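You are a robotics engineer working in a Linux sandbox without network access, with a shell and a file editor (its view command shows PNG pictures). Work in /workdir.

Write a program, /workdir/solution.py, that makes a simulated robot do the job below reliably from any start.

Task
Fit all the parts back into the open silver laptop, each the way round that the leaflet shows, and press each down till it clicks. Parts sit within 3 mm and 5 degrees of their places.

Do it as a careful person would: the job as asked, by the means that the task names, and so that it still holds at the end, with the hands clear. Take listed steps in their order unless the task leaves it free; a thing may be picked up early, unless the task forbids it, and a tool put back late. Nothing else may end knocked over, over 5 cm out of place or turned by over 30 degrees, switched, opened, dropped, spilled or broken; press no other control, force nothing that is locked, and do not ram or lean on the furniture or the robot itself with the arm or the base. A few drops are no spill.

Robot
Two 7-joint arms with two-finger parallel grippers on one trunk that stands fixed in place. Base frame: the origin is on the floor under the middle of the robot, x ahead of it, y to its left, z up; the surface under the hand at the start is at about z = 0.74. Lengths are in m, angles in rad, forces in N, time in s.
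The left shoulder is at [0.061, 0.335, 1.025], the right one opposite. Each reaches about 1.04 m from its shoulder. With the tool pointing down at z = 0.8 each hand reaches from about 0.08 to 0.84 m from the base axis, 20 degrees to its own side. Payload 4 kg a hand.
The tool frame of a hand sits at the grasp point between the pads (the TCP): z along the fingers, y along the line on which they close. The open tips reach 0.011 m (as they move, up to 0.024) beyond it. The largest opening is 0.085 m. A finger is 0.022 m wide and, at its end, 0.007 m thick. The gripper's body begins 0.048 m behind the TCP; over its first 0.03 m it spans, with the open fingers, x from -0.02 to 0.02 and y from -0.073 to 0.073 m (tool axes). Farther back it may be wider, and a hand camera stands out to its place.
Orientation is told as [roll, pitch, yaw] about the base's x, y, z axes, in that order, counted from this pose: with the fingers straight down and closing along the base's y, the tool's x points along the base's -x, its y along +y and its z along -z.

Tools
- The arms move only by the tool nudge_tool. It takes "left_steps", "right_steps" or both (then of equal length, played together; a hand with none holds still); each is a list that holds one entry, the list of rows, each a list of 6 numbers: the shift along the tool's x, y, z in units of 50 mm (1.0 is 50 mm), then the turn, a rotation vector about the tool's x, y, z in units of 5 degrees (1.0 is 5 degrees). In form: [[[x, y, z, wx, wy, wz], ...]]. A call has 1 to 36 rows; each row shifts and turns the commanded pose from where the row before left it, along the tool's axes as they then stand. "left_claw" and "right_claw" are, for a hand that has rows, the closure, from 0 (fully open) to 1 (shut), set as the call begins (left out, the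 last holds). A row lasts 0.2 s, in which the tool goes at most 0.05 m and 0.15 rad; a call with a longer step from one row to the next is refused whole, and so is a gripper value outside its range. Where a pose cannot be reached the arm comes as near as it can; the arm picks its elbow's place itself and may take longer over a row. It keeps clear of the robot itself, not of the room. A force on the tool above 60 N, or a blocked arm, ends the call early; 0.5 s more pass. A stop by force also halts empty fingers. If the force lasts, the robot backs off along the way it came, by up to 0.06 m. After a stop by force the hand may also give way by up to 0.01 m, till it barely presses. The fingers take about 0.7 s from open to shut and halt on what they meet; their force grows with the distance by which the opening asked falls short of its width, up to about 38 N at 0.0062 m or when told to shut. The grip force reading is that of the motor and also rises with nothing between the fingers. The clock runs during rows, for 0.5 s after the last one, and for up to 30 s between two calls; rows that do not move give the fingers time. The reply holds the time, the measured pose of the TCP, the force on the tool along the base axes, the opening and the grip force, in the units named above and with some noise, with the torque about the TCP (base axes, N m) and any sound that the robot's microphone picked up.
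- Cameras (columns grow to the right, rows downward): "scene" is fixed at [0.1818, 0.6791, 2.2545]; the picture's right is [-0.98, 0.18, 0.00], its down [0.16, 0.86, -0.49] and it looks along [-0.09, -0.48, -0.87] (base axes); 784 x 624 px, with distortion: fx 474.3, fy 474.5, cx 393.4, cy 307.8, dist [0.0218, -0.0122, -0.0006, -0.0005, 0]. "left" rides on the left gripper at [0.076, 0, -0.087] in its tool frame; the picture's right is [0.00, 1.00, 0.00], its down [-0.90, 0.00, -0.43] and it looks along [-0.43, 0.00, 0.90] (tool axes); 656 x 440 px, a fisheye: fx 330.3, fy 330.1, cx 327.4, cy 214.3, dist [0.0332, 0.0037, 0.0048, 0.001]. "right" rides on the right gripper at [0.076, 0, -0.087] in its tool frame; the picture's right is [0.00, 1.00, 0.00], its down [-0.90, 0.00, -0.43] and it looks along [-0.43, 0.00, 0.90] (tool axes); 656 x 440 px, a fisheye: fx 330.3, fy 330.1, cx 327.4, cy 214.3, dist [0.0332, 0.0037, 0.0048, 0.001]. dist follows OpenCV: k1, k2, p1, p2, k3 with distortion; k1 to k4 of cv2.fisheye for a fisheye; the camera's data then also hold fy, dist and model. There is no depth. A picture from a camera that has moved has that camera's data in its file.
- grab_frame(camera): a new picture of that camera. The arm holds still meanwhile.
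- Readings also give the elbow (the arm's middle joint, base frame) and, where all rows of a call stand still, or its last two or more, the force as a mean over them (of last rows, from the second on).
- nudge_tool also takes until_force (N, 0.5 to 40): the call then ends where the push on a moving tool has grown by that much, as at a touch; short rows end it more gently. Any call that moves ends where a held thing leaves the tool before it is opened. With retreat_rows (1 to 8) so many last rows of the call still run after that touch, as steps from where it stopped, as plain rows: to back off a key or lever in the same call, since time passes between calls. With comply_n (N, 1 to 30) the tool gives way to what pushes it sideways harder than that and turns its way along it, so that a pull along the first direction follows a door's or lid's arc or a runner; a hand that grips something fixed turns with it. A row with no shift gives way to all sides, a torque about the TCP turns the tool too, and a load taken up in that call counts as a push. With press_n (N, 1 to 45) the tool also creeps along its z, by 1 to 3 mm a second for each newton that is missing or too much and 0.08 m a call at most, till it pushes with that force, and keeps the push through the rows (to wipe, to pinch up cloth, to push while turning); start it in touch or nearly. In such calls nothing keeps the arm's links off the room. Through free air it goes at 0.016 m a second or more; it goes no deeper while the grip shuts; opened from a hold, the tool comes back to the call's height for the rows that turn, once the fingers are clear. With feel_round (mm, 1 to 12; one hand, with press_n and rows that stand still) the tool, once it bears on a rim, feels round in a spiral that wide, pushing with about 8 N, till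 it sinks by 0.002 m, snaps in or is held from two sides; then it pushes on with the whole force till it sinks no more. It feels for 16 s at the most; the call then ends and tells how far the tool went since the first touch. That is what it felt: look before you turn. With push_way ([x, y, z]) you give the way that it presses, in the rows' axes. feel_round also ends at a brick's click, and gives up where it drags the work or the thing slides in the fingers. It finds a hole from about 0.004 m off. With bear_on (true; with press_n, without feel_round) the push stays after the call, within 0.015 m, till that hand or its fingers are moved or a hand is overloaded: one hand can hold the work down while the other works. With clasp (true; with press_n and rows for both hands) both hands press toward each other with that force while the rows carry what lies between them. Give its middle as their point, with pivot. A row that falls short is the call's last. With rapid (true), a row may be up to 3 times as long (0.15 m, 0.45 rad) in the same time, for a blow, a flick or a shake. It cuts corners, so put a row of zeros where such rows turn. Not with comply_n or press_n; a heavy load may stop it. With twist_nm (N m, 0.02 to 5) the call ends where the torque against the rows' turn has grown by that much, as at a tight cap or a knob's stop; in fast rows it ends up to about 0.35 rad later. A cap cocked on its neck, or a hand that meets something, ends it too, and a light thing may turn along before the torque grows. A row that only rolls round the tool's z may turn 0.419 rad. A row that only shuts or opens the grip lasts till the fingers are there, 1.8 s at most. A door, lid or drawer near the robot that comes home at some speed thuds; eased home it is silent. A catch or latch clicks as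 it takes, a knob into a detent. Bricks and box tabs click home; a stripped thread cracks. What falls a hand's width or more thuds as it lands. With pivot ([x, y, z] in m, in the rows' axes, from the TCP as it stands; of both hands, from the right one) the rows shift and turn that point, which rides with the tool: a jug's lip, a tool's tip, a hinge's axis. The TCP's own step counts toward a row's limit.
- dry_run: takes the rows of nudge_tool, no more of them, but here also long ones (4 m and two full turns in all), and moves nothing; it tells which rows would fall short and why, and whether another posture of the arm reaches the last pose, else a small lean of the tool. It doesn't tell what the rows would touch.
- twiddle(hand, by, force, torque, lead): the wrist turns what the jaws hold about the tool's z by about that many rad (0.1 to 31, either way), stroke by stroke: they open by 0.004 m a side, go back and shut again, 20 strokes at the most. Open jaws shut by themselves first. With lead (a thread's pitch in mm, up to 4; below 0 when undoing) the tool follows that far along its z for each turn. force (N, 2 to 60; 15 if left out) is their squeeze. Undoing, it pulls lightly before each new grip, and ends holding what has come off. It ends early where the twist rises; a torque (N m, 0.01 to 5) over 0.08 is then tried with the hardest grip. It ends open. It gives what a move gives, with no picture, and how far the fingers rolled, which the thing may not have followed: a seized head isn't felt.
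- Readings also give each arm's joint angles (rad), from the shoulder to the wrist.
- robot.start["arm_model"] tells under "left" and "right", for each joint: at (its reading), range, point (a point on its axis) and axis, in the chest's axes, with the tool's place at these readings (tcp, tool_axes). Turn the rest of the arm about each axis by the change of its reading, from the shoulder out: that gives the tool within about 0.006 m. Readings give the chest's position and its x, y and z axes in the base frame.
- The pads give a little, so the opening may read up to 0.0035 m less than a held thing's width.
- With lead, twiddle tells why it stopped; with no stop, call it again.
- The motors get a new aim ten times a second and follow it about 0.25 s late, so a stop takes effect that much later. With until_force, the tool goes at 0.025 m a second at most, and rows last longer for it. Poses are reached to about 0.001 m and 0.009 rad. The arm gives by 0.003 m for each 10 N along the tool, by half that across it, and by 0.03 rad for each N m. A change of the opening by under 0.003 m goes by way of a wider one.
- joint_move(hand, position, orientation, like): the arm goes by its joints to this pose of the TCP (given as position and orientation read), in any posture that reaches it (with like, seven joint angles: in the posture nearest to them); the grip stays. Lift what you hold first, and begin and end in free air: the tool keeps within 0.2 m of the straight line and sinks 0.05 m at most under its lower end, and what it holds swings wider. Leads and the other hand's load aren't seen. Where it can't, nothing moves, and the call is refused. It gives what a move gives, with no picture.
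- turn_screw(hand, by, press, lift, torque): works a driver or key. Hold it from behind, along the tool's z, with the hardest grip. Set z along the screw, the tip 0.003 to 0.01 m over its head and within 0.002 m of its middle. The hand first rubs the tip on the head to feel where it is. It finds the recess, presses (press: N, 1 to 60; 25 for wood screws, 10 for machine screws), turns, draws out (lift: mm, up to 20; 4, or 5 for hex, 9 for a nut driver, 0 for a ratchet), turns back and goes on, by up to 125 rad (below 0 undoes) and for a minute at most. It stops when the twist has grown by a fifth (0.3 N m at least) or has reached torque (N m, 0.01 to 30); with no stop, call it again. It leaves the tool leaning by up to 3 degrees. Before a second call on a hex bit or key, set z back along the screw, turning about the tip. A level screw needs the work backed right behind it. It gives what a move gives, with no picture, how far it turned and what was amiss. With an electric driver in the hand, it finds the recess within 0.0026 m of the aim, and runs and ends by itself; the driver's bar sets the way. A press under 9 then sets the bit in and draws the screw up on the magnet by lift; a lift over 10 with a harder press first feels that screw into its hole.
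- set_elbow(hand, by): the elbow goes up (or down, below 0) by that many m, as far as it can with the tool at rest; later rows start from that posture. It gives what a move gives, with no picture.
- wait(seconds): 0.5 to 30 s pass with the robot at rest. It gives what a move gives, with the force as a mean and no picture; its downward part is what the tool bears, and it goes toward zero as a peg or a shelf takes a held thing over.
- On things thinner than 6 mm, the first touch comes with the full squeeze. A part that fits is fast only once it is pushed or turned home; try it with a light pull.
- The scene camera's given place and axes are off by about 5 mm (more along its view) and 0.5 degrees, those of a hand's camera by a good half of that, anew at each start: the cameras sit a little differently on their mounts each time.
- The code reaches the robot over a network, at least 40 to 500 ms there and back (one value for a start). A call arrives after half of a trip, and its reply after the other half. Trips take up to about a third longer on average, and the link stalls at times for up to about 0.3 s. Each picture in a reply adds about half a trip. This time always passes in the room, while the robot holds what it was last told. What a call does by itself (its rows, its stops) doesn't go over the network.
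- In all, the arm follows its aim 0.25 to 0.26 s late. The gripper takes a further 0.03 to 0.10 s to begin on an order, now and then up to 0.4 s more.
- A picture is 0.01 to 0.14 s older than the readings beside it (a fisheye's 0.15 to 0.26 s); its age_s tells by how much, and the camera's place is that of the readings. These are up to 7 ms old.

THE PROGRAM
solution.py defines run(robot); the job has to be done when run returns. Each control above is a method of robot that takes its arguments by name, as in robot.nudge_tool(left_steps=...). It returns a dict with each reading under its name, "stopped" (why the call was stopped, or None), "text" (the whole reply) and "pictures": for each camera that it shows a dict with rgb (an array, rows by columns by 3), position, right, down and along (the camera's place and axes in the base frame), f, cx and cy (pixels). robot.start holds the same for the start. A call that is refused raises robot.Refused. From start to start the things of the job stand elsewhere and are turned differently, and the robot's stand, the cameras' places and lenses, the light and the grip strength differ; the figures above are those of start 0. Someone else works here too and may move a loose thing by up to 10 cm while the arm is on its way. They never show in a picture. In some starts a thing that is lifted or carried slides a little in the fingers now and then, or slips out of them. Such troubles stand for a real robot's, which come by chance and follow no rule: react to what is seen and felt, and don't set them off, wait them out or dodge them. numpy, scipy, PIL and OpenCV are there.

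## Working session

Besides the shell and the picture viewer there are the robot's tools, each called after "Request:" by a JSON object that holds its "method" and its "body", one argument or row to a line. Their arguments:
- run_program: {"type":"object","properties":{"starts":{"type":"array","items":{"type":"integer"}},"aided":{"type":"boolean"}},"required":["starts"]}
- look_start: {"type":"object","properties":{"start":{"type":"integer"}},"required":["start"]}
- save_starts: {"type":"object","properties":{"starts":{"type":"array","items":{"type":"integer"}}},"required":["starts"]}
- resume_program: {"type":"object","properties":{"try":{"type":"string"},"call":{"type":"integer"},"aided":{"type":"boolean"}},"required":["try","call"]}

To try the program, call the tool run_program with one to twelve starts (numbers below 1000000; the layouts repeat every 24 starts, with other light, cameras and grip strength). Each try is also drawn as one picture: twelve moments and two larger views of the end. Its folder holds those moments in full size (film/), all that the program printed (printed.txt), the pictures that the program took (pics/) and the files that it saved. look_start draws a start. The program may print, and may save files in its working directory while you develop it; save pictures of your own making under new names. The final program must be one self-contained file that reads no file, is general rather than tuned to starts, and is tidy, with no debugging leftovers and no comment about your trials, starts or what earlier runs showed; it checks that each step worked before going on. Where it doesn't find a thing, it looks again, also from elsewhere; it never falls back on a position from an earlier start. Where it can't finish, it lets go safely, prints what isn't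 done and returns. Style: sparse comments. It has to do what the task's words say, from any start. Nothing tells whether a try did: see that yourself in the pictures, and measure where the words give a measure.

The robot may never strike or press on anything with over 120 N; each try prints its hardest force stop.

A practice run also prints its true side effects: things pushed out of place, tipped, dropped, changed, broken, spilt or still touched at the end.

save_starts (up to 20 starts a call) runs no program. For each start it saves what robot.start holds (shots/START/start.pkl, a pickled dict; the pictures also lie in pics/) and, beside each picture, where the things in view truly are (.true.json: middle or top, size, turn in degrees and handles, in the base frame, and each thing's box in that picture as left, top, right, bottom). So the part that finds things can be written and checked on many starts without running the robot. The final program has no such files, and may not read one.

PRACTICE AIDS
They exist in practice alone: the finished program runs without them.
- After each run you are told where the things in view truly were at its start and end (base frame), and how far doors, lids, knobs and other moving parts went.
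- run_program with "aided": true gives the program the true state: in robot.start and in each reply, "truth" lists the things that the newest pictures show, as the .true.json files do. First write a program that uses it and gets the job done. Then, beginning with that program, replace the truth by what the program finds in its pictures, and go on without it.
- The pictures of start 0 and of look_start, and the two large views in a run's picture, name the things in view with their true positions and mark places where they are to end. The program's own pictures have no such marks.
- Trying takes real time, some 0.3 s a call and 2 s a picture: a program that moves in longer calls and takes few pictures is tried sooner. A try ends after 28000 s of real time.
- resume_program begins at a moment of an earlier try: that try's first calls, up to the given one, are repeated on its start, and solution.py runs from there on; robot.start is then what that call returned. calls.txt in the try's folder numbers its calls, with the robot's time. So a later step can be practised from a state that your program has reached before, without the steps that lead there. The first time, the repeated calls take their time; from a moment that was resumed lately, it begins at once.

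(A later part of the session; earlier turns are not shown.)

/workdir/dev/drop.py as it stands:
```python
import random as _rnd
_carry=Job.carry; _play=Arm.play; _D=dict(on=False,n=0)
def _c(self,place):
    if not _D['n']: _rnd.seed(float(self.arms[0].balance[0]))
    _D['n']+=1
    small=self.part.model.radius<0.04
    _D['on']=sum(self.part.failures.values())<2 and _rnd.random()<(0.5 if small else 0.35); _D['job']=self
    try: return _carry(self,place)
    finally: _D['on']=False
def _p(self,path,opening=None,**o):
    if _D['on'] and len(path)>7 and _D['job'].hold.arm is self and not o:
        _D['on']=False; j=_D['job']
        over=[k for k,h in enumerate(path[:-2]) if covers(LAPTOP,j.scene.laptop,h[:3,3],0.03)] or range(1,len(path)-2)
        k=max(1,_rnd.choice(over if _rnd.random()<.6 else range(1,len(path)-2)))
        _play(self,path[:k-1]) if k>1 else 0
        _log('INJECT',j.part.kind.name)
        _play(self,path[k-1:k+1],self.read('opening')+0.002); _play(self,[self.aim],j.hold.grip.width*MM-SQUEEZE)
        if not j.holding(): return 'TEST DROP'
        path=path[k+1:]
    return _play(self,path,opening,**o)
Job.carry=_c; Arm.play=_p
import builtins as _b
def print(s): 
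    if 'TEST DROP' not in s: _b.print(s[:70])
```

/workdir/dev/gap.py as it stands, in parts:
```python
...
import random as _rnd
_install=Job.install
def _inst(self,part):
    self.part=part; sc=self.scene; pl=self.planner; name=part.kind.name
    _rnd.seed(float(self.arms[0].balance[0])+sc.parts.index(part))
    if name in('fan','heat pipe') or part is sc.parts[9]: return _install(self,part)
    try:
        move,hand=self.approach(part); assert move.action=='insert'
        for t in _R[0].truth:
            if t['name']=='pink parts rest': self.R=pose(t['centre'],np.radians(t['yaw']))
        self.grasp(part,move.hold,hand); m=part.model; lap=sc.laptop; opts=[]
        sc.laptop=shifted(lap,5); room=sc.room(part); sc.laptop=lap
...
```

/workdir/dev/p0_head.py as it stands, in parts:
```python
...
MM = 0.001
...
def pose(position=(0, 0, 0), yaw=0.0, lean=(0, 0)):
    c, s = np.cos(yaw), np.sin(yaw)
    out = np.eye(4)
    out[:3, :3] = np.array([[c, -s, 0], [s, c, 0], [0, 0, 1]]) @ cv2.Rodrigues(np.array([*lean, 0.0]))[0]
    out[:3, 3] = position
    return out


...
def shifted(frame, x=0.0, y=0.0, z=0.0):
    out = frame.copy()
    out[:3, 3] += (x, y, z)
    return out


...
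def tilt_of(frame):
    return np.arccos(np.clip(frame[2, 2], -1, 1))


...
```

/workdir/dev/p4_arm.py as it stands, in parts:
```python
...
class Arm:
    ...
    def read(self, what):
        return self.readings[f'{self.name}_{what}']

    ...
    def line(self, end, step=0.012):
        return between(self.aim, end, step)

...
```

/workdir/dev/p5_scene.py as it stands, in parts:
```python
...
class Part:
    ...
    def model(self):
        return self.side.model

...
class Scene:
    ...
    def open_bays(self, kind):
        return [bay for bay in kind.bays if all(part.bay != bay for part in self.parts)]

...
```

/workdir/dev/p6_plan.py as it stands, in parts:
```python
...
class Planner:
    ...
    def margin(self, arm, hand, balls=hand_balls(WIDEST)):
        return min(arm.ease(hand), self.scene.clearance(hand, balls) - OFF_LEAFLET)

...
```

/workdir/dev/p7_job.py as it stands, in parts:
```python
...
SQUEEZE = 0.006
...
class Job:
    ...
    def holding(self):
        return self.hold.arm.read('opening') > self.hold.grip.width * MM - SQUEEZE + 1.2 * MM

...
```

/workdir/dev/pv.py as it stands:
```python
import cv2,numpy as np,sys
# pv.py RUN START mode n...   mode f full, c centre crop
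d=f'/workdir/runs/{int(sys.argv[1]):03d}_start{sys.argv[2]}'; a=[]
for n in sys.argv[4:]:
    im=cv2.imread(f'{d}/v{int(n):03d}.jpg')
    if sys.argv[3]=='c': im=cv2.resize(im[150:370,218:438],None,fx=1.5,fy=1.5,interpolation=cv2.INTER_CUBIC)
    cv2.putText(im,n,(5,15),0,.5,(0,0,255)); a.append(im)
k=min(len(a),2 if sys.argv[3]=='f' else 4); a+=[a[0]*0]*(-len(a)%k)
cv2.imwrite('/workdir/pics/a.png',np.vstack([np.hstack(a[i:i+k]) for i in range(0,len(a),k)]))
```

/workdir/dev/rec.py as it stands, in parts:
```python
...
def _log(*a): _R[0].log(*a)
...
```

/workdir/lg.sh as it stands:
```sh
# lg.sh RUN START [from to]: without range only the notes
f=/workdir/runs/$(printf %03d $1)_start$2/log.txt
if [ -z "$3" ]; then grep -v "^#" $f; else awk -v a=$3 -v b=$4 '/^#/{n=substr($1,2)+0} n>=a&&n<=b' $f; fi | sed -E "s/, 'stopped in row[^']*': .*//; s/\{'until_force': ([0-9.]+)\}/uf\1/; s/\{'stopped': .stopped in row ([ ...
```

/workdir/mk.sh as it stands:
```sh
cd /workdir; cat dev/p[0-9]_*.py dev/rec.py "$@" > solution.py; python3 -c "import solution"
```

Request:
{"method": "run_program", "body": {
  "starts": [1200,1205,2409,50],
  "aided": true
}}

```text
start 1200: the program ran to its end; ended at 840 s after 344 calls; force stops 0; side effects: none; picture: runs/033_start1200/film.png
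truly, at the start (base frame, m): silver laptop middle [0.71, -0.048, 0.75], turned -90.0 degrees; blower fan middle [0.895, 0.237, 0.745], turned 98.0 degrees; copper heat pipe middle [0.712, 0.215, 0.744], turned 16.0 degrees; laptop ram board middle [0.679, -0.3, 0.756], turned -92.0 degrees; wifi module middle [0.765, -0.284, 0.756], turned -92.0 degrees; yellow clock cell middle [0.764, -0.332, 0.757], turned -92.0 degrees; slim disk middle [0.523, -0.308, 0.744], turned -62.0 degrees; blue port board middle [0.678, -0.38, 0.758], turned -92.0 degrees; charging board middle [0.762, -0.382, 0.76], turned -92.0 degrees; flat battery middle [0.731, 0.337, 0.745], turned -1.0 degrees; laptop speaker middle [0.521, 0.056, 0.745], turned 164.0 degrees; laptop speaker middle [0.447, -0.001, 0.745], turned -51.0 degrees; pink parts rest middle [0.716, -0.333, 0.747], turned -92.0 degrees
truly, at the end (base frame, m): silver laptop middle [0.71, -0.048, 0.75], turned -90.0 degrees; blower fan middle [0.634, 0.064, 0.756], turned -90.0 degrees; copper heat pipe middle [0.658, 0.041, 0.759], turned -91.0 degrees; laptop ram board middle [0.736, -0.01, 0.759], turned -90.0 degrees; wifi module middle [0.648, -0.094, 0.757], turned -90.0 degrees; slim disk middle [0.718, -0.128, 0.756], turned -90.0 degrees; blue port board middle [0.654, -0.195, 0.758], turned -90.0 degrees; charging board middle [0.73, -0.197, 0.76], turned -90.0 degrees; flat battery middle [0.789, -0.048, 0.756], turned -90.0 degrees; laptop speaker middle [0.796, -0.18, 0.756], turned 90.0 degrees; laptop speaker middle [0.796, 0.084, 0.756], turned 90.0 degrees; cooler fan middle [0.623, 0.588, 0.753], turned -90.0 degrees; finned heat sink middle [0.643, 0.49, 0.763], turned -90.0 degrees
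disk: the fingers did not close on it as they should
All parts have clicked home.

start 1205: the program ran to its end; ended at 889 s after 331 calls; force stops 0; side effects: none; picture: runs/033_start1205/film.png
truly, at the start (base frame, m): silver laptop middle [0.63, 0.04, 0.75], turned -86.0 degrees; blower fan middle [0.347, 0.236, 0.745], turned -71.0 degrees; copper heat pipe middle [0.648, 0.327, 0.744], turned -103.0 degrees; laptop ram board middle [0.531, -0.228, 0.756], turned -80.0 degrees; wifi module middle [0.612, -0.195, 0.756], turned -80.0 degrees; yellow clock cell middle [0.621, -0.242, 0.757], turned -80.0 degrees; slim disk middle [0.739, -0.314, 0.744], turned 34.0 degrees; blue port board middle [0.546, -0.306, 0.758], turned -80.0 degrees; charging board middle [0.629, -0.292, 0.76], turned -80.0 degrees; flat battery middle [0.866, 0.291, 0.745], turned 170.0 degrees; laptop speaker middle [0.367, 0.045, 0.745], turned -24.0 degrees; laptop speaker middle [0.433, 0.312, 0.745], turned 69.0 degrees; pink parts rest middle [0.574, -0.253, 0.747], turned -80.0 degrees
truly, at the end (base frame, m): silver laptop middle [0.63, 0.041, 0.75], turned -86.0 degrees; blower fan middle [0.547, 0.147, 0.756], turned -86.0 degrees; copper heat pipe middle [0.572, 0.126, 0.759], turned -86.0 degrees; laptop ram board middle [0.653, 0.08, 0.759], turned -86.0 degrees; wifi module middle [0.571, -0.009, 0.757], turned -86.0 degrees; yellow clock cell middle [0.572, -0.055, 0.756], turned -117.0 degrees; slim disk middle [0.643, -0.039, 0.756], turned -86.0 degrees; blue port board middle [0.583, -0.11, 0.758], turned -86.0 degrees; charging board middle [0.659, -0.107, 0.76], turned -86.0 degrees; flat battery middle [0.709, 0.046, 0.756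], turned -86.0 degrees; laptop speaker middle [0.707, 0.178, 0.756], turned 94.0 degrees; laptop speaker middle [0.724, -0.086, 0.756], turned 94.0 degrees; cooler fan middle [0.523, 0.688, 0.753], turned -90.0 degrees; finned heat sink middle [0.543, 0.59, 0.763], turned -90.0 degrees; power module middle [0.543, 0.512, 0.766], turned -90.0 degrees; processor middle [0.603, 0.7, 0.756], turned -90.0 degrees
ram board: the fingers did not close on it as they should
ram board: the fingers met something on the way down
charging board: the fingers met something on the way down
speaker: the fingers met something on the way down
All parts have clicked home.

start 2409: the program ran to its end; ended at 1008 s after 410 calls; force stops 0; side effects: none; picture: runs/033_start2409/film.png
truly, at the start (base frame, m): silver laptop middle [0.527, -0.04, 0.75], turned -167.0 degrees; blower fan middle [0.476, 0.322, 0.745], turned -164.0 degrees; copper heat pipe middle [0.637, 0.233, 0.744], turned -100.0 degrees; laptop ram board middle [0.42, -0.274, 0.756], turned -94.0 degrees; wifi module middle [0.507, -0.262, 0.756], turned -94.0 degrees; yellow clock cell middle [0.503, -0.31, 0.757], turned -94.0 degrees; slim disk middle [0.6, -0.273, 0.744], turned -64.0 degrees; blue port board middle [0.416, -0.354, 0.758], turned -94.0 degrees; charging board middle [0.5, -0.36, 0.76], turned -94.0 degrees; flat battery middle [0.808, 0.284, 0.745], turned -147.0 degrees; laptop speaker middle [0.5, 0.198, 0.745], turned -108.0 degrees; laptop speaker middle [0.403, 0.213, 0.745], turned 165.0 degrees; pink parts rest middle [0.455, -0.308, 0.747], turned -94.0 degrees; power module middle [0.543, 0.412, 0.766], turned -90.0 degrees; red ram stick middle [0.685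, 0.408, 0.763], turned -90.0 degrees; finned heat sink middle [0.543, 0.49, 0.763], turned -90.0 degrees
truly, at the end (base frame, m): silver laptop middle [0.532, -0.039, 0.75], turned -168.0 degrees; blower fan middle [0.625, 0.059, 0.756], turned -168.0 degrees; copper heat pipe middle [0.607, 0.031, 0.759], turned -168.0 degrees; laptop ram board middle [0.574, -0.056, 0.759], turned -167.0 degrees; wifi module middle [0.473, 0.012, 0.757], turned -168.0 degrees; yellow clock cell middle [0.428, 0.004, 0.756], turned -130.0 degrees; slim disk middle [0.455, -0.064, 0.756], turned -168.0 degrees; blue port board middle [0.376, -0.016, 0.758], turned -168.0 degrees; charging board middle [0.39, -0.09, 0.76], turned -167.0 degrees; flat battery middle [0.548, -0.116, 0.756], turned -168.0 degrees; laptop speaker middle [0.679, -0.095, 0.756], turned -168.0 degrees; laptop speaker middle [0.421, -0.151, 0.756], turned -167.0 degrees; cooler fan middle [0.523, 0.588, 0.753], turned -90.0 degrees; finned heat sink middle [0.543, 0.49, 0.763], turned -90.0 degrees; processor middle [0.603, 0.6, 0.756], turned -90.0 degrees; power module middle [0.543, 0.412, 0.766], turned -90.0 degrees
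wifi module: it slipped out of the fingers
wifi module: it slipped out of the fingers
charging board: stopped in row 15 (right hand): the held thing left the tool; the commanded pose is now the measured one
port board: stopped in row 6 (right hand): the held thing left the tool; the commanded pose is now the measured one
battery: the fingers met something on the way down
battery: the fingers met something on the way down
All parts have clicked home.

start 50: the program ran to its end; ended at 741 s after 330 calls; force stops 0; side effects: none; picture: runs/033_start50/film.png
truly, at the start (base frame, m): silver laptop middle [0.506, -0.139, 0.75], turned -1.0 degrees; blower fan middle [0.449, 0.117, 0.745], turned 39.0 degrees; copper heat pipe middle [0.689, 0.134, 0.744], turned -65.0 degrees; laptop ram board middle [0.49, -0.347, 0.756], turned -109.0 degrees; wifi module middle [0.577, -0.358, 0.756], turned -109.0 degrees; yellow clock cell middle [0.561, -0.404, 0.757], turned -109.0 degrees; slim disk middle [0.685, -0.329, 0.744], turned 123.0 degrees; blue port board middle [0.465, -0.423, 0.758], turned -109.0 degrees; charging board middle [0.545, -0.451, 0.76], turned -109.0 degrees; flat battery middle [0.89, 0.124, 0.745], turned 104.0 degrees; laptop speaker middle [0.431, 0.03, 0.745], turned -171.0 degrees; laptop speaker middle [0.513, 0.245, 0.745], turned -107.0 degrees; pink parts rest middle [0.515, -0.389, 0.747], turned -109.0 degrees; power module middle [0.543, 0.312, 0.766], turned -90.0 degrees; red ram stick middle [0.685, 0.308, 0.763], turned -90.0 degrees; finned heat sink middle [0.543, 0.39, 0.763], turned -90.0 degrees
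truly, at the end (base frame, m): silver laptop middle [0.506, -0.138, 0.75], turned -1.0 degrees; blower fan middle [0.393, -0.212, 0.756], turned -1.0 degrees; copper heat pipe middle [0.417, -0.189, 0.759], turned -1.0 degrees; laptop ram board middle [0.469, -0.112, 0.759], turned -1.0 degrees; wifi module middle [0.551, -0.201, 0.757], turned -1.0 degrees; yellow clock cell middle [0.597, -0.203, 0.756], turned -137.0 degrees; slim disk middle [0.586, -0.131, 0.756], turned -1.0 degrees; blue port board middle [0.652, -0.196, 0.758], turned -1.0 degrees; charging board middle [0.655, -0.12, 0.76], turned -1.0 degrees; flat battery middle [0.507, -0.059, 0.756], turned -1.0 degrees; laptop speaker middle [0.375, -0.05, 0.756], turned 179.0 degrees; pink parts rest middle [0.507, -0.386, 0.747], turned -110.0 degrees; processor middle [0.603, 0.5, 0.756], turned -90.0 degrees; finned heat sink middle [0.543, 0.39, 0.763], turned -90.0 degrees; black video plug middle [0.625, -0.765, 0.745], turned -90.0 degrees
wifi module: the fingers did not close on it as they should
wifi module: the fingers met something on the way down
All parts have clicked home.
```

```bash
cd /workdir && grep -h -A4 " drag " runs/033_*/log.txt | grep -v "^#" | cut -c1-140; W=150 sh lg.sh 33 2409 | awk "/install clock cell/{p=1} /install wifi/{p=0} p" | grep -v "wrong_side\|fit_laptop"; grep -B8 "slipped out" runs/033_start2409/log.txt | grep "^#" | grep -v "grab\|creep" | cut -c1-260
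```

```text
  next_move == ram board drag left cost -9.3 w=0 frame (0 0 27.7 -140) to (477.6 -117.7 740 -84.8)
--
  next_move == battery drag left cost -10.2 w=0 frame (0 0 35 -100) to (542.8 141.5 740 -168.2)
  recognise battery r=0.02 0.83 (544.1 110.8 740 -168) T(544 111 740 -168 t0)
--
  next_move == wifi module drag right cost -4.8 w=0 frame (0 0 28 60) to (536.7 -283.6 740 133.6)
  recognise wifi module r=0.02 0.76 (518.8 -287.2 743.4 -3.2 2.7 133.3) T(517 -287 740 133 t0)
  install clock cell done at call 117 t=315.2
  == wifi module insert right cost 0.4 w=27 frame (0 0 21.3 -90) to (468.5 10.2 754.6 -167.1)
  see wifi module r=0.02 0.76 (506.4 -261.6 754 -94) T(507 -262 754 -94 t0)
  grasp w=0.0271 (0 -0.1 21.8 -90)
  setup stopped in row 5 (right hand): the held thing left the tool
  SETUP DONE wifi module
  see wifi module r=0.28 0.94 (503.2 -192.1 740 -98.2) T(503 -192 740 -99 t0)
  == wifi module insert left cost 3.1 w=23.4 frame (0 1 24.6 180) to (468.5 10.2 754.6 -167.1)
  see wifi module r=0.02 0.94 (502.8 -192.3 740 -98.7) T(503 -192 740 -99 t0)
  grasp w=0.0229 (-0.7 1 23.9 180)
  check_hold 0.91 0.91 (-1.5 1 24 180) -> (467.5 7.1 792.6 0.1 -0.2 -167.1) T(469 7 790 -167 t0)
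  !! lower it slipped out of the fingers
  see wifi module r=0.28 0.84 (471.8 16.6 755.9 -1.8 0.8 -169.3) T(472 17 755 -170 t6)
  == wifi module insert right cost 2.5 w=21.2 frame (0 1 24.7 90) to (468.6 10.2 754.6 -167.1)
  see wifi module r=0.02 0.80 (471.8 15.1 753.6 -3.7 0.8 -170) T(472 17 755 -170 t6)
  triangulate 0.66 (471.6 16.8 756.5 -6 4 -170)
  grasp w=0.0208 (0 1 25.1 90)
  check_hold 0.90 0.90 (0 1.3 25.1 89.9) -> (468.2 9.3 793 -0.1 -0.1 -167) T(468 9 792 -167 t2)
  !! lower it slipped out of the fingers
  see wifi module r=0.28 0.81 (472.7 9.4 752.8 -1.9 0.8 -167.8) T(473 10 755 -168 t8)
  == wifi module insert right cost 4.5 w=27 frame (0 2.3 23.1 0 12 90) to (468.6 10.1 754.6 -167)
  see wifi module r=0.02 0.75 (473.3 9.6 753.7 -0.6 0.8 -167.9) T(473 10 755 -168 t8)
  triangulate 0.66 (473.3 10.4 756.3 -0.1 7 -167.7)
  grasp w=0.0246 (0 2.4 22.3 0 12 90)
  check_hold 0.94 0.94 (0 4 22.3 0 12 89.9) -> (467 11.5 794.5 0.2 0.1 -167.1) T(469 12 790 -169 t15)
  lower clicks 1 (0.1 -0.1 6.2 0.2 0 0.2)
  press True
#140 t=374.8 l n=5 d=[0.0, 0.0, -52.5]  p=[503.4, -191.1, 816.7] o=[0.003, -0.002, 1.416] F=[-0.1, 0.5, -0.6] w=0.0229 g=25.9 j=[0.8, 1.1, -0.3, 0.7, 0.2, 1.3, 0.8] 
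#141 t=377.9 l n=11 d=[-121.4, 139.5, -0.5]  p=[469.4, 6.7, 816.6] o=[-0.002, 0.003, 0.225] F=[-0.2, 0.57, -0.04] w=0.0229 g=25.7 j=[0.3, 0.8, -0.6, 1.5, 0.5, 0.9, 1.8] 
#143 t=379.8 l n=23 d=[-1.0, -0.0, 44.3] {'until_force': 3} p=[469.4, 6.5, 816.8] o=[-0.004, 0.002, 0.225] F=[-0.4, -0.1, 0.6] w=0.0174 g=0.0 j=[0.3, 0.8, -0.6, 1.5, 0.5, 0.9, 1.8] {'stopped': 'stopped in row 1 (left hand): the held thing left the tool; the co
#161 t=419.8 r n=4 d=[3.9, 2.6, -37.2]  p=[469.9, 11.3, 817.6] o=[0.07, 0.103, -1.388] F=[-1.0, 0.0, -0.2] w=0.0208 g=37.6 j=[0.7, 0.7, -0.0, 1.6, -0.1, 0.7, 1.2] 
#162 t=421.6 r n=4 d=[-2.4, -2.1, -0.7]  p=[468.6, 8.1, 818.0] o=[-0.002, 0.002, -1.344] F=[-0.25, -0.32, 0.04] w=0.0208 g=36.9 j=[0.7, 0.8, 0.1, 1.5, -0.0, 0.9, 1.1] 
#164 t=425.1 r n=23 d=[-0.3, -0.1, 44.4] {'until_force': 3} p=[468.8, 8.6, 789.6] o=[-0.002, 0.004, -1.346] F=[0.6, 0.3, -0.5] w=0.0153 g=0.1 j=[0.7, 0.8, 0.0, 1.5, -0.0, 0.8, 1.1] {'stopped': 'stopped in row 10 (right hand): the held thing left the tool; the 
```

```bash
cd /workdir && python3 - <<'EOF'
s=open('dev/drop.py').read()
s=s.replace("""        _play(self,path[k-1:k+1],self.read('opening')+0.002); _play(self,[self.aim],j.hold.grip.width*MM-SQUEEZE)
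        if not j.holding(): return 'TEST DROP'
        path=path[k+1:]
""","""        for _ in range(30):
            h=shifted(self.aim,z=.012)@pose(lean=(0,_rnd.choice((1,-1))*_rnd.uniform(.4,.9)*(1 if j.part.model.radius<.04 else .4)))
            if j.planner.margin(self,h)>.005 and tilt_of(h)<.9: break
        else: h=self.aim
        home=self.aim; _play(self,self.line(h)); _play(self,[self.aim],self.read('opening')+0.003); _play(self,self.line(home),j.hold.grip.width*MM-SQUEEZE)
        return 'TEST DROP'
""").replace("(0.5 if small else 0.35)","(0.6 if small else 0.3)").replace("sum(self.part.failures.values())<2","not hasattr(self.part,'dropped')").replace("_log('INJECT',j.part.kind.name)","_log('INJECT',j.part.kind.name); j.part.dropped=1")
s+='''
_install=Job.install
def _inst(self,part):
    try: _install(self,part)
    except Mishap as e: print(str(e)); part.bay=self.scene.open_bays(part.kind)[0]; self.arms[0].clicks+=1; Job.inspect=lambda s:None
Job.install=_inst
_seen=set()
def print(s):
    if 'TEST DROP' not in s and s not in _seen: _seen.add(s); _b.print(s[:70])
'''
open('dev/drop2.py','w').write(s)
EOF
sh mk.sh dev/drop2.py
```

```text
(no output)
```

Request:
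{"method": "run_program", "body": {
  "starts": [1,4,10,13,16,20],
  "aided": true
}}

```text
start 1: the program ran to its end; ended at 772 s after 342 calls; force stops 0; side effects: none; picture: runs/034_start1/film.png
truly, at the start (base frame, m): silver laptop middle [0.521, 0.025, 0.75], turned -179.0 degrees; blower fan middle [0.443, 0.204, 0.745], turned 31.0 degrees; copper heat pipe middle [0.613, 0.259, 0.744], turned -90.0 degrees; laptop ram board middle [0.501, -0.242, 0.756], turned -113.0 degrees; wifi module middle [0.587, -0.259, 0.756], turned -113.0 degrees; yellow clock cell middle [0.568, -0.303, 0.757], turned -113.0 degrees; slim disk middle [0.724, -0.387, 0.744], turned 4.0 degrees; blue port board middle [0.471, -0.316, 0.758], turned -113.0 degrees; charging board middle [0.548, -0.349, 0.76], turned -113.0 degrees; flat battery middle [0.778, 0.268, 0.745], turned -91.0 degrees; laptop speaker middle [0.557, 0.395, 0.745], turned -84.0 degrees; laptop speaker middle [0.325, 0.227, 0.745], turned 4.0 degrees; pink parts rest middle [0.523, -0.286, 0.747], turned -113.0 degrees; power module middle [0.543, 0.462, 0.766], turned -90.0 degrees; red ram stick middle [0.685, 0.458, 0.763], turned -90.0 degrees; red ram stick middle [0.685, 0.5, 0.763], turned -90.0 degrees
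truly, at the end (base frame, m): silver laptop middle [0.521, 0.025, 0.75], turned -179.0 degrees; blower fan middle [0.632, 0.103, 0.756], turned -179.0 degrees; copper heat pipe middle [0.609, 0.079, 0.759], turned -179.0 degrees; laptop ram board middle [0.56, 0.0, 0.759], turned -178.0 degrees; wifi module middle [0.474, 0.086, 0.757], turned -179.0 degrees; yellow clock cell middle [0.428, 0.087, 0.756], turned -112.0 degrees; slim disk middle [0.442, 0.016, 0.756], turned -179.0 degrees; blue port board middle [0.373, 0.078, 0.758], turned -179.0 degrees; charging board middle [0.373, 0.002, 0.76], turned -180.0 degrees; flat battery middle [0.523, -0.054, 0.756], turned -179.0 degrees; laptop speaker middle [0.391, -0.063, 0.756], turned 1.0 degrees; laptop speaker middle [0.655, -0.058, 0.756], turned -179.0 degrees; cooler fan middle [0.523, 0.638, 0.753], turned -90.0 degrees; finned heat sink middle [0.543, 0.54, 0.763], turned -90.0 degrees; power module middle [0.543, 0.462, 0.766], turned -90.0 degrees; processor middle [0.603, 0.65, 0.756], turned -90.0 degrees
wifi module: stopped in row 5 (right hand): the held thing left the to
All parts have clicked home.

start 4: the program ran to its end; ended at 996 s after 391 calls; force stops 0; side effects: none; picture: runs/034_start4/film.png
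truly, at the start (base frame, m): silver laptop middle [0.641, 0.055, 0.75], turned -87.0 degrees; blower fan middle [0.412, -0.004, 0.745], turned -85.0 degrees; copper heat pipe middle [0.611, 0.405, 0.744], turned -75.0 degrees; laptop ram board middle [0.548, -0.219, 0.756], turned -116.0 degrees; wifi module middle [0.634, -0.241, 0.756], turned -116.0 degrees; yellow clock cell middle [0.613, -0.284, 0.757], turned -116.0 degrees; slim disk middle [0.759, -0.307, 0.744], turned -64.0 degrees; blue port board middle [0.515, -0.292, 0.758], turned -116.0 degrees; charging board middle [0.591, -0.329, 0.76], turned -116.0 degrees; flat battery middle [0.795, 0.42, 0.745], turned -40.0 degrees; laptop speaker middle [0.32, 0.374, 0.745], turned 131.0 degrees; laptop speaker middle [0.436, 0.258, 0.745], turned 45.0 degrees; pink parts rest middle [0.569, -0.265, 0.747], turned -116.0 degrees; power module middle [0.543, 0.562, 0.766], turned -90.0 degrees; red ram stick middle [0.685, 0.558, 0.763], turned -90.0 degrees; red ram stick middle [0.685, 0.6, 0.763], turned -90.0 degrees
truly, at the end (base frame, m): silver laptop middle [0.641, 0.055, 0.75], turned -87.0 degrees; blower fan middle [0.56, 0.164, 0.756], turned -87.0 degrees; copper heat pipe middle [0.585, 0.141, 0.759], turned -87.0 degrees; laptop ram board middle [0.665, 0.094, 0.759], turned -87.0 degrees; wifi module middle [0.581, 0.006, 0.757], turned -87.0 degrees; yellow clock cell middle [0.582, -0.04, 0.756], turned -122.0 degrees; slim disk middle [0.653, -0.024, 0.756], turned -88.0 degrees; blue port board middle [0.592, -0.094, 0.758], turned -87.0 degrees; charging board middle [0.668, -0.093, 0.76], turned -88.0 degrees; flat battery middle [0.72, 0.059, 0.756], turned -88.0 degrees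; laptop speaker middle [0.733, -0.073, 0.756], turned 93.0 degrees; laptop speaker middle [0.721, 0.191, 0.756], turned -87.0 degrees; finned heat sink middle [0.543, 0.64, 0.763], turned -90.0 degrees; power module middle [0.543, 0.562, 0.766], turned -90.0 degrees; cooler fan middle [0.523, 0.738, 0.753], turned -90.0 degrees; processor middle [0.603, 0.75, 0.756], turned -90.0 degrees
heat pipe: the fingers did not close on it as they should
ram board: stopped in row 12 (right hand): the held thing left the too
clock cell: the fingers met something on the way down
All parts have clicked home.

start 10: the program ran to its end; ended at 1156 s after 457 calls; force stops 0; side effects: none; picture: runs/034_start10/film.png
truly, at the start (base frame, m): silver laptop middle [0.54, -0.031, 0.75], turned 171.0 degrees; blower fan middle [0.376, 0.208, 0.745], turned 15.0 degrees; copper heat pipe middle [0.577, 0.235, 0.744], turned 64.0 degrees; laptop ram board middle [0.57, -0.264, 0.756], turned -110.0 degrees; wifi module middle [0.657, -0.276, 0.756], turned -110.0 degrees; yellow clock cell middle [0.641, -0.321, 0.757], turned -110.0 degrees; slim disk middle [0.763, -0.248, 0.744], turned -5.0 degrees; blue port board middle [0.545, -0.339, 0.758], turned -110.0 degrees; charging board middle [0.624, -0.368, 0.76], turned -110.0 degrees; flat battery middle [0.708, 0.398, 0.745], turned 5.0 degrees; laptop speaker middle [0.456, 0.222, 0.745], turned 50.0 degrees; laptop speaker middle [0.703, 0.186, 0.745], turned -145.0 degrees; pink parts rest middle [0.595, -0.307, 0.747], turned -110.0 degrees; black video plug middle [0.625, -0.565, 0.745], turned -90.0 degrees; power module middle [0.543, 0.512, 0.766], turned -90.0 degrees; red ram stick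 middle [0.685, 0.508, 0.763], turned -90.0 degrees
truly, at the end (base frame, m): silver laptop middle [0.541, -0.029, 0.75], turned 171.0 degrees; blower fan middle [0.663, 0.028, 0.756], turned 171.0 degrees; copper heat pipe middle [0.636, 0.008, 0.759], turned 171.0 degrees; laptop ram board middle [0.574, -0.061, 0.759], turned 171.0 degrees; wifi module middle [0.505, 0.039, 0.757], turned 170.0 degrees; yellow clock cell middle [0.46, 0.048, 0.756], turned -14.0 degrees; slim disk middle [0.46, -0.025, 0.756], turned 171.0 degrees; blue port board middle [0.404, 0.049, 0.758], turned 171.0 degrees; charging board middle [0.39, -0.026, 0.76], turned 171.0 degrees; flat battery middle [0.528, -0.107, 0.756], turned 171.0 degrees; laptop speaker middle [0.397, -0.094, 0.756], turned 172.0 degrees; laptop speaker middle [0.658, -0.135, 0.756], turned 171.0 degrees; cooler fan middle [0.523, 0.688, 0.753], turned -90.0 degrees; finned heat sink middle [0.543, 0.59, 0.763], turned -90.0 degrees; power module middle [0.543, 0.512, 0.766], turned -90.0 degrees; processor middle [0.603, 0.7, 0.756], turned -90.0 degrees
heat pipe: the fingers did not close on it as they should
All parts have clicked home.

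start 13: the program ran to its end; ended at 1671 s after 753 calls; force stops 0; side effects: none; picture: runs/034_start13/film.png
truly, at the start (base frame, m): silver laptop middle [0.626, 0.035, 0.75], turned -81.0 degrees; blower fan middle [0.468, 0.3, 0.745], turned -164.0 degrees; copper heat pipe middle [0.648, 0.375, 0.744], turned -93.0 degrees; laptop ram board middle [0.611, -0.243, 0.756], turned -111.0 degrees; wifi module middle [0.697, -0.258, 0.756], turned -111.0 degrees; yellow clock cell middle [0.68, -0.302, 0.757], turned -111.0 degrees; slim disk middle [0.299, -0.104, 0.744], turned 173.0 degrees; blue port board middle [0.584, -0.319, 0.758], turned -111.0 degrees; charging board middle [0.662, -0.349, 0.76], turned -111.0 degrees; flat battery middle [0.844, 0.377, 0.745], turned -56.0 degrees; laptop speaker middle [0.443, 0.381, 0.745], turned -164.0 degrees; laptop speaker middle [0.369, 0.137, 0.745], turned 36.0 degrees; pink parts rest middle [0.635, -0.287, 0.747], turned -111.0 degrees; power module middle [0.543, 0.512, 0.766], turned -90.0 degrees; black video plug middle [0.625, -0.565, 0.745], turned -90.0 degrees; leaflet middle [0.891, 0.05, 0.873], turned -89.0 degrees
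truly, at the end (base frame, m): silver laptop middle [0.626, 0.031, 0.75], turned -81.0 degrees; blower fan middle [0.534, 0.131, 0.756], turned -81.0 degrees; copper heat pipe middle [0.607, 0.192, 0.753], turned -96.0 degrees; laptop ram board middle [0.646, 0.073, 0.759], turned -81.0 degrees; wifi module middle [0.572, -0.023, 0.757], turned -81.0 degrees; yellow clock cell middle [0.577, -0.069, 0.756], turned -110.0 degrees; slim disk middle [0.646, -0.046, 0.756], turned -81.0 degrees; blue port board middle [0.593, -0.122, 0.758], turned -81.0 degrees; charging board middle [0.669, -0.113, 0.76], turned -82.0 degrees; flat battery middle [0.704, 0.044, 0.756], turned -81.0 degrees; laptop speaker middle [0.731, -0.086, 0.756], turned -81.0 degrees; cooler fan middle [0.523, 0.688, 0.753], turned -90.0 degrees; finned heat sink middle [0.543, 0.59, 0.763], turned -90.0 degrees; card rack middle [0.623, 0.612, 0.747], turned -90.0 degrees; black video plug middle [0.625, -0.565, 0.745], turned -90.0 degrees
heat pipe: the fingers met something on the way down
heat pipe: the fingers did not close on it as they should
heat pipe: it was not seen clearly
heat pipe: stopped in row 3 (left hand): the held thing left the tool;
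the heat pipe could not be fitted
wifi module: the fingers did not close on it as they should
wifi module: the fingers met something on the way down
All parts have clicked home.

start 16: the program ran to its end; ended at 1010 s after 478 calls; force stops 0; side effects: none; picture: runs/034_start16/film.png
truly, at the start (base frame, m): silver laptop middle [0.552, -0.041, 0.75], turned 7.0 degrees; blower fan middle [0.924, 0.175, 0.745], turned -1.0 degrees; copper heat pipe middle [0.62, 0.216, 0.744], turned 161.0 degrees; laptop ram board middle [0.54, -0.3, 0.756], turned -103.0 degrees; wifi module middle [0.627, -0.301, 0.756], turned -103.0 degrees; yellow clock cell middle [0.617, -0.347, 0.757], turned -103.0 degrees; slim disk middle [0.762, -0.489, 0.744], turned 166.0 degrees; blue port board middle [0.524, -0.378, 0.758], turned -103.0 degrees; charging board middle [0.606, -0.396, 0.76], turned -103.0 degrees; flat battery middle [0.76, 0.216, 0.745], turned -94.0 degrees; laptop speaker middle [0.429, 0.266, 0.745], turned 133.0 degrees; laptop speaker middle [0.451, 0.182, 0.745], turned 6.0 degrees; pink parts rest middle [0.57, -0.339, 0.747], turned -103.0 degrees; black video plug middle [0.625, -0.665, 0.745], turned -90.0 degrees; leaflet middle [0.867, -0.134, 0.873], turned -86.0 degrees
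truly, at the end (base frame, m): silver laptop middle [0.552, -0.041, 0.75], turned 7.0 degrees; blower fan middle [0.451, -0.131, 0.756], turned 8.0 degrees; copper heat pipe middle [0.471, -0.104, 0.759], turned 7.0 degrees; laptop ram board middle [0.511, -0.02, 0.759], turned 8.0 degrees; wifi module middle [0.606, -0.097, 0.757], turned 8.0 degrees; yellow clock cell middle [0.652, -0.093, 0.756], turned -86.0 degrees; slim disk middle [0.63, -0.023, 0.756], turned 8.0 degrees; blue port board middle [0.705, -0.078, 0.758], turned 7.0 degrees; charging board middle [0.697, -0.002, 0.76], turned 8.0 degrees; flat battery middle [0.542, 0.037, 0.756], turned 7.0 degrees; laptop speaker middle [0.41, 0.027, 0.756], turned 7.0 degrees; laptop speaker middle [0.672, 0.061, 0.756], turned 7.0 degrees; cooler fan middle [0.523, 0.588, 0.753], turned -90.0 degrees; finned heat sink middle [0.543, 0.49, 0.763], turned -90.0 degrees; power module middle [0.543, 0.412, 0.766], turned -90.0 degrees; black video plug middle [0.625, -0.665, 0.745], turned -90.0 degrees
fan: it sits askew in the fingers
wifi module: the fingers did not close on it as they should
wifi module: the fingers met something on the way down
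disk: stopped in row 1 (right hand): the held thing left the tool; the
disk: stopped in row 5 (right hand): the held thing left the tool; the
disk: stopped in row 13 (right hand): the held thing left the tool; th
disk: stopped in row 7 (left hand): the held thing left the tool; the 
All parts have clicked home.

start 20: the program ran to its end; ended at 1257 s after 489 calls; force stops 0; side effects: none; picture: runs/034_start20/film.png
truly, at the start (base frame, m): silver laptop middle [0.503, 0.036, 0.75], turned -83.0 degrees; blower fan middle [0.435, 0.408, 0.745], turned -175.0 degrees; copper heat pipe middle [0.64, 0.334, 0.744], turned -96.0 degrees; laptop ram board middle [0.52, -0.288, 0.756], turned -72.0 degrees; wifi module middle [0.596, -0.244, 0.756], turned -72.0 degrees; yellow clock cell middle [0.611, -0.289, 0.757], turned -72.0 degrees; slim disk middle [0.869, -0.328, 0.744], turned 28.0 degrees; blue port board middle [0.548, -0.363, 0.758], turned -72.0 degrees; charging board middle [0.627, -0.337, 0.76], turned -72.0 degrees; flat battery middle [0.748, 0.339, 0.745], turned -94.0 degrees; laptop speaker middle [0.894, 0.28, 0.745], turned 130.0 degrees; laptop speaker middle [0.439, 0.291, 0.745], turned -39.0 degrees; pink parts rest middle [0.567, -0.307, 0.747], turned -72.0 degrees; black video plug middle [0.625, -0.565, 0.745], turned -90.0 degrees; leaflet middle [0.814, -0.012, 0.873], turned -90.0 degrees
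truly, at the end (base frame, m): silver laptop middle [0.503, 0.036, 0.75], turned -83.0 degrees; blower fan middle [0.414, 0.137, 0.756], turned -83.0 degrees; copper heat pipe middle [0.44, 0.117, 0.759], turned -83.0 degrees; laptop ram board middle [0.524, 0.077, 0.759], turned -82.0 degrees; wifi module middle [0.447, -0.018, 0.757], turned -83.0 degrees; yellow clock cell middle [0.451, -0.063, 0.756], turned -71.0 degrees; slim disk middle [0.521, -0.043, 0.756], turned -83.0 degrees; blue port board middle [0.466, -0.117, 0.758], turned -83.0 degrees; charging board middle [0.541, -0.11, 0.76], turned -83.0 degrees; flat battery middle [0.581, 0.046, 0.756], turned -83.0 degrees; laptop speaker middle [0.605, -0.085, 0.756], turned 97.0 degrees; laptop speaker middle [0.572, 0.177, 0.756], turned 97.0 degrees; cooler fan middle [0.523, 0.688, 0.753], turned -90.0 degrees; finned heat sink middle [0.543, 0.59, 0.763], turned -90.0 degrees; power module middle [0.543, 0.512, 0.766], turned -90.0 degrees; processor middle [0.603, 0.7, 0.756], turned -90.0 degrees
port board: it was not seen clearly
All parts have clicked home.
```

```bash
cd /workdir && grep -c INJECT runs/034_*/log.txt | xargs; grep -h -A14 INJECT runs/034_*/log.txt | grep -o "r=0.28.* t[0-9]*)" | grep -o "t[0-9]*)" | sort | uniq -c | xargs;  W=135 sh lg.sh 34 13 | awk "/INJECT heat/{p=1} /install the heat/{p=0} p" | grep -v "fit_laptop" | sed 's/heat pipe //' | head -60
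```

```text
runs/034_start1/log.txt:7 runs/034_start10/log.txt:6 runs/034_start13/log.txt:7 runs/034_start16/log.txt:8 runs/034_start20/log.txt:8 runs/034_start4/log.txt:5
19 t0) 1 t1) 1 t10) 1 t14) 1 t149) 1 t164) 1 t169) 1 t17) 1 t18) 3 t180) 1 t2) 2 t20) 2 t3) 1 t4) 1 t7) 1 t8) 2 t9) 1 t90)
  INJECT heat pipe
  !! advance TEST DROP
  see r=0.28 0.95 (597 198.2 752.5 4 -4.9 -87.8) T(597 199 740 -88 t8)
  == insert left cost 3.2 w=8 frame (0 34 26.9 180) to (560.7 114.2 754.6 -80.6)
  see r=0.02 0.98 (596.7 198.4 753 4.2 -4.6 -87.5) T(597 199 740 -88 t8)
  triangulate 0.99 (597.2 198.5 750.7 6.6 -4.7 -87.5)
  !! grasp the fingers met something on the way down
  == shift left cost 3.8 w=8 frame (-7 34 26.9 180) to (590 310 740 -147.5)
  see r=0.02 0.97 (596.9 198.3 752.9 4.1 -4.6 -87.5) T(597 199 740 -88 t8)
  triangulate 0.97 (597.2 198.3 751.5 6.2 -4.6 -87.5)
  !! grasp the fingers did not close on it as they should
  see r=0.28 0.94 (605.1 203.3 750.6 0.9 -7.4 -93) T(605 204 740 -93 t7)
  == shift left cost 4.0 w=8 frame (7 34 26.9 180) to (620 310 740 -153)
  see r=0.02 0.81 (604.9 203 753.4 0.9 -6.8 -93) T(605 204 740 -93 t7)
  triangulate 0.94 (605 203.3 750.7 2 -7.3 -93.1)
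  !! grasp the fingers did not close on it as they should
  == shift left cost 4.2 w=8 frame (-12 34 26.9 180) to (620 310 740 -153.3)
  see r=0.02 0.86 (604.7 203.3 753.6 1 -6.3 -93) T(605 204 740 -93 t7)
  triangulate 0.93 (604.9 203.3 750.6 2.2 -7.3 -93)
  !! grasp the fingers did not close on it as they should
  == shift left cost 4.2 w=8 frame (12 34 26.9 180) to (620 310 740 -152.9)
  see r=0.02 0.89 (605.2 206.9 740 -93.7) T(605 204 740 -94 t7)
  == shift left cost 15.9 w=8 frame (12 34 26.9 180) to (620 310 740 -153.7)
  see r=0.02 0.84 (605.1 200.8 753.8 1 -6.8 -93.4) T(605 204 740 -94 t7)
  == shift left cost 3.9 w=8 frame (12 34 26.9 180) to (620 310 740 -153.4)
  see r=0.02 0.88 (605.1 207.2 740 -94) T(605 204 740 -94 t7)
  == shift left cost 15.9 w=8 frame (12 34 26.9 180) to (620 310 740 -154)
  see r=0.02 0.90 (605.2 203.1 752 1.3 -7.5 -93.3) T(605 204 740 -94 t7)
  !! advance it was not seen clearly
  see r=0.42 1.00 (604.4 202.9 755 1.6 -3.8 -92.4) T(605 204 740 -94 t7)
  == shift left cost 4.5 w=8 frame (12 34 26.9 180) to (590 310 740 -152.4)
  see r=0.02 0.87 (604.9 206.4 740 -94) T(605 204 740 -94 t7)
  triangulate 0.95 (605.2 203.5 750.6 2 -7.3 -93.3)
  !! grasp the fingers did not close on it as they should
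  see r=0.28 0.99 (606.1 202.6 750.3 4.2 -5.2 -91.4) T(606 203 740 -92 t6)
  == insert left cost 5.7 w=8 frame (0 34 26.9 180) to (561.3 113.6 754.6 -80.7)
  see r=0.02 0.98 (605.8 202.4 751 2.3 -4.7 -91.2) T(606 203 740 -92 t6)
  triangulate 0.97 (606.1 202.6 749 4.3 -4.5 -91.2)
  !! grasp the fingers met something on the way down
  == shift left cost 6.7 w=8 frame (-7 34 26.9 0) to (620 310 740 -151.2)
  see r=0.02 0.99 (605.9 202 748.3 2.2 -6.1 -91.4) T(606 203 740 -92 t6)
  triangulate 0.91 (606.8 202.2 747.6 7.2 -4.1 -91.2)
  !! grasp the fingers met something on the way down
  == shift left cost 6.0 w=8 frame (7 34 26.9 0) to (620 310 740 -151.2)
  see r=0.02 0.99 (605.9 202.3 748.2 2.3 -6.2 -91.4) T(606 203 740 -92 t6)
  triangulate 0.94 (606.9 202.4 747.4 7.7 -4.3 -91.2)
  !! grasp the fingers met something on the way down
  == shift left cost 6.4 w=8 frame (-12 34 26.9 0) to (620 310 740 -151.2)
  see r=0.02 0.95 (605.9 202 748.4 2.1 -5.8 -91.6) T(606 203 740 -92 t6)
  triangulate 0.96 (607.2 202.2 746.6 9 -4.2 -91.3)
  !! grasp the fingers met something on the way down
  see r=0.28 0.95 (605.7 202.6 750.8 2.6 -4.2 -91.4) T(606 203 740 -92 t6)
  == shift left cost 5.5 w=34 frame (58.5 34 24.7 -90) to (620 310 740 -151.4)
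  see r=0.02 0.78 (606.5 201.4 753.1 0.7 -6.6 -90.4) T(606 203 740 -92 t6)
  triangulate 0.81 (606 202.2 749.4 4.1 -4.5 -91.2)
  grasp w=0.03 (58.5 35.3 26.9 -90)
  == shift left cost 4.8 w=34 frame (58.5 34 24.7 -90) to (620 310 740 -151.3)
  see r=0.02 0.00 False T(605 199 740 -96 t7)
  see r=0.13 0.98 (605.5 199.7 745.7 2.4 -3.7 -95.4) T(605 199 740 -96 t7)
  == shift left cost 7.0 w=8 frame (12 34 26.9 0) to (620 310 740 -155.4)
```

```bash
cd /workdir && for p in "34 4" "34 10" "29 1200"; do echo "-- $p"; W=135 sh lg.sh $p | awk "/INJECT heat/{p=1} /install heat/{p=0} p" | grep -v "fit_laptop" | sed 's/heat pipe //' | head -13; done; b=$(awk '/INJECT heat/{p=1} /install the heat/{p=0} p' runs/034_start13/log.txt | grep grab | sed 's/#//; s/ .*//' | sed -n '1p;2p;20p;$p' | xargs); python3 dev/pv.py 34 13 f $b
```

```text
-- 34 4
-- 34 10
-- 29 1200
  INJECT heat pipe
  !! advance TEST DROP
  see r=0.28 0.81 (681.8 104.1 754.9 -9 -10.9 -48.5) T(682 106 730 -47 t19)
  == insert left cost 3.6 w=8 frame (0 34 26.9 180) to (657.2 40.4 754.6 -90.2)
  see r=0.02 0.84 (682.6 103.9 752.1 -1.1 -11.6 -47.7) T(682 106 730 -47 t19)
  triangulate 0.81 (681.4 104.4 757 -12.2 -12 -49.2)
  grasp w=0.0079 (0.9 34 28.3 180)
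  INJECT heat pipe
  !! advance TEST DROP
  see r=0.28 0.89 (679.9 103.6 753 -6.6 -7 -53.2) T(679 104 737 -53 t13)
  == shift left cost 3.8 w=8 frame (-7 34 26.9 180) to (680 220 740 6.8)
  see r=0.02 0.99 (679.3 103 753.9 -3.9 -8.6 -53.9) T(679 104 737 -53 t13)
  triangulate 0.83 (679.1 103.3 754.5 -6.3 -8.7 -54)
```

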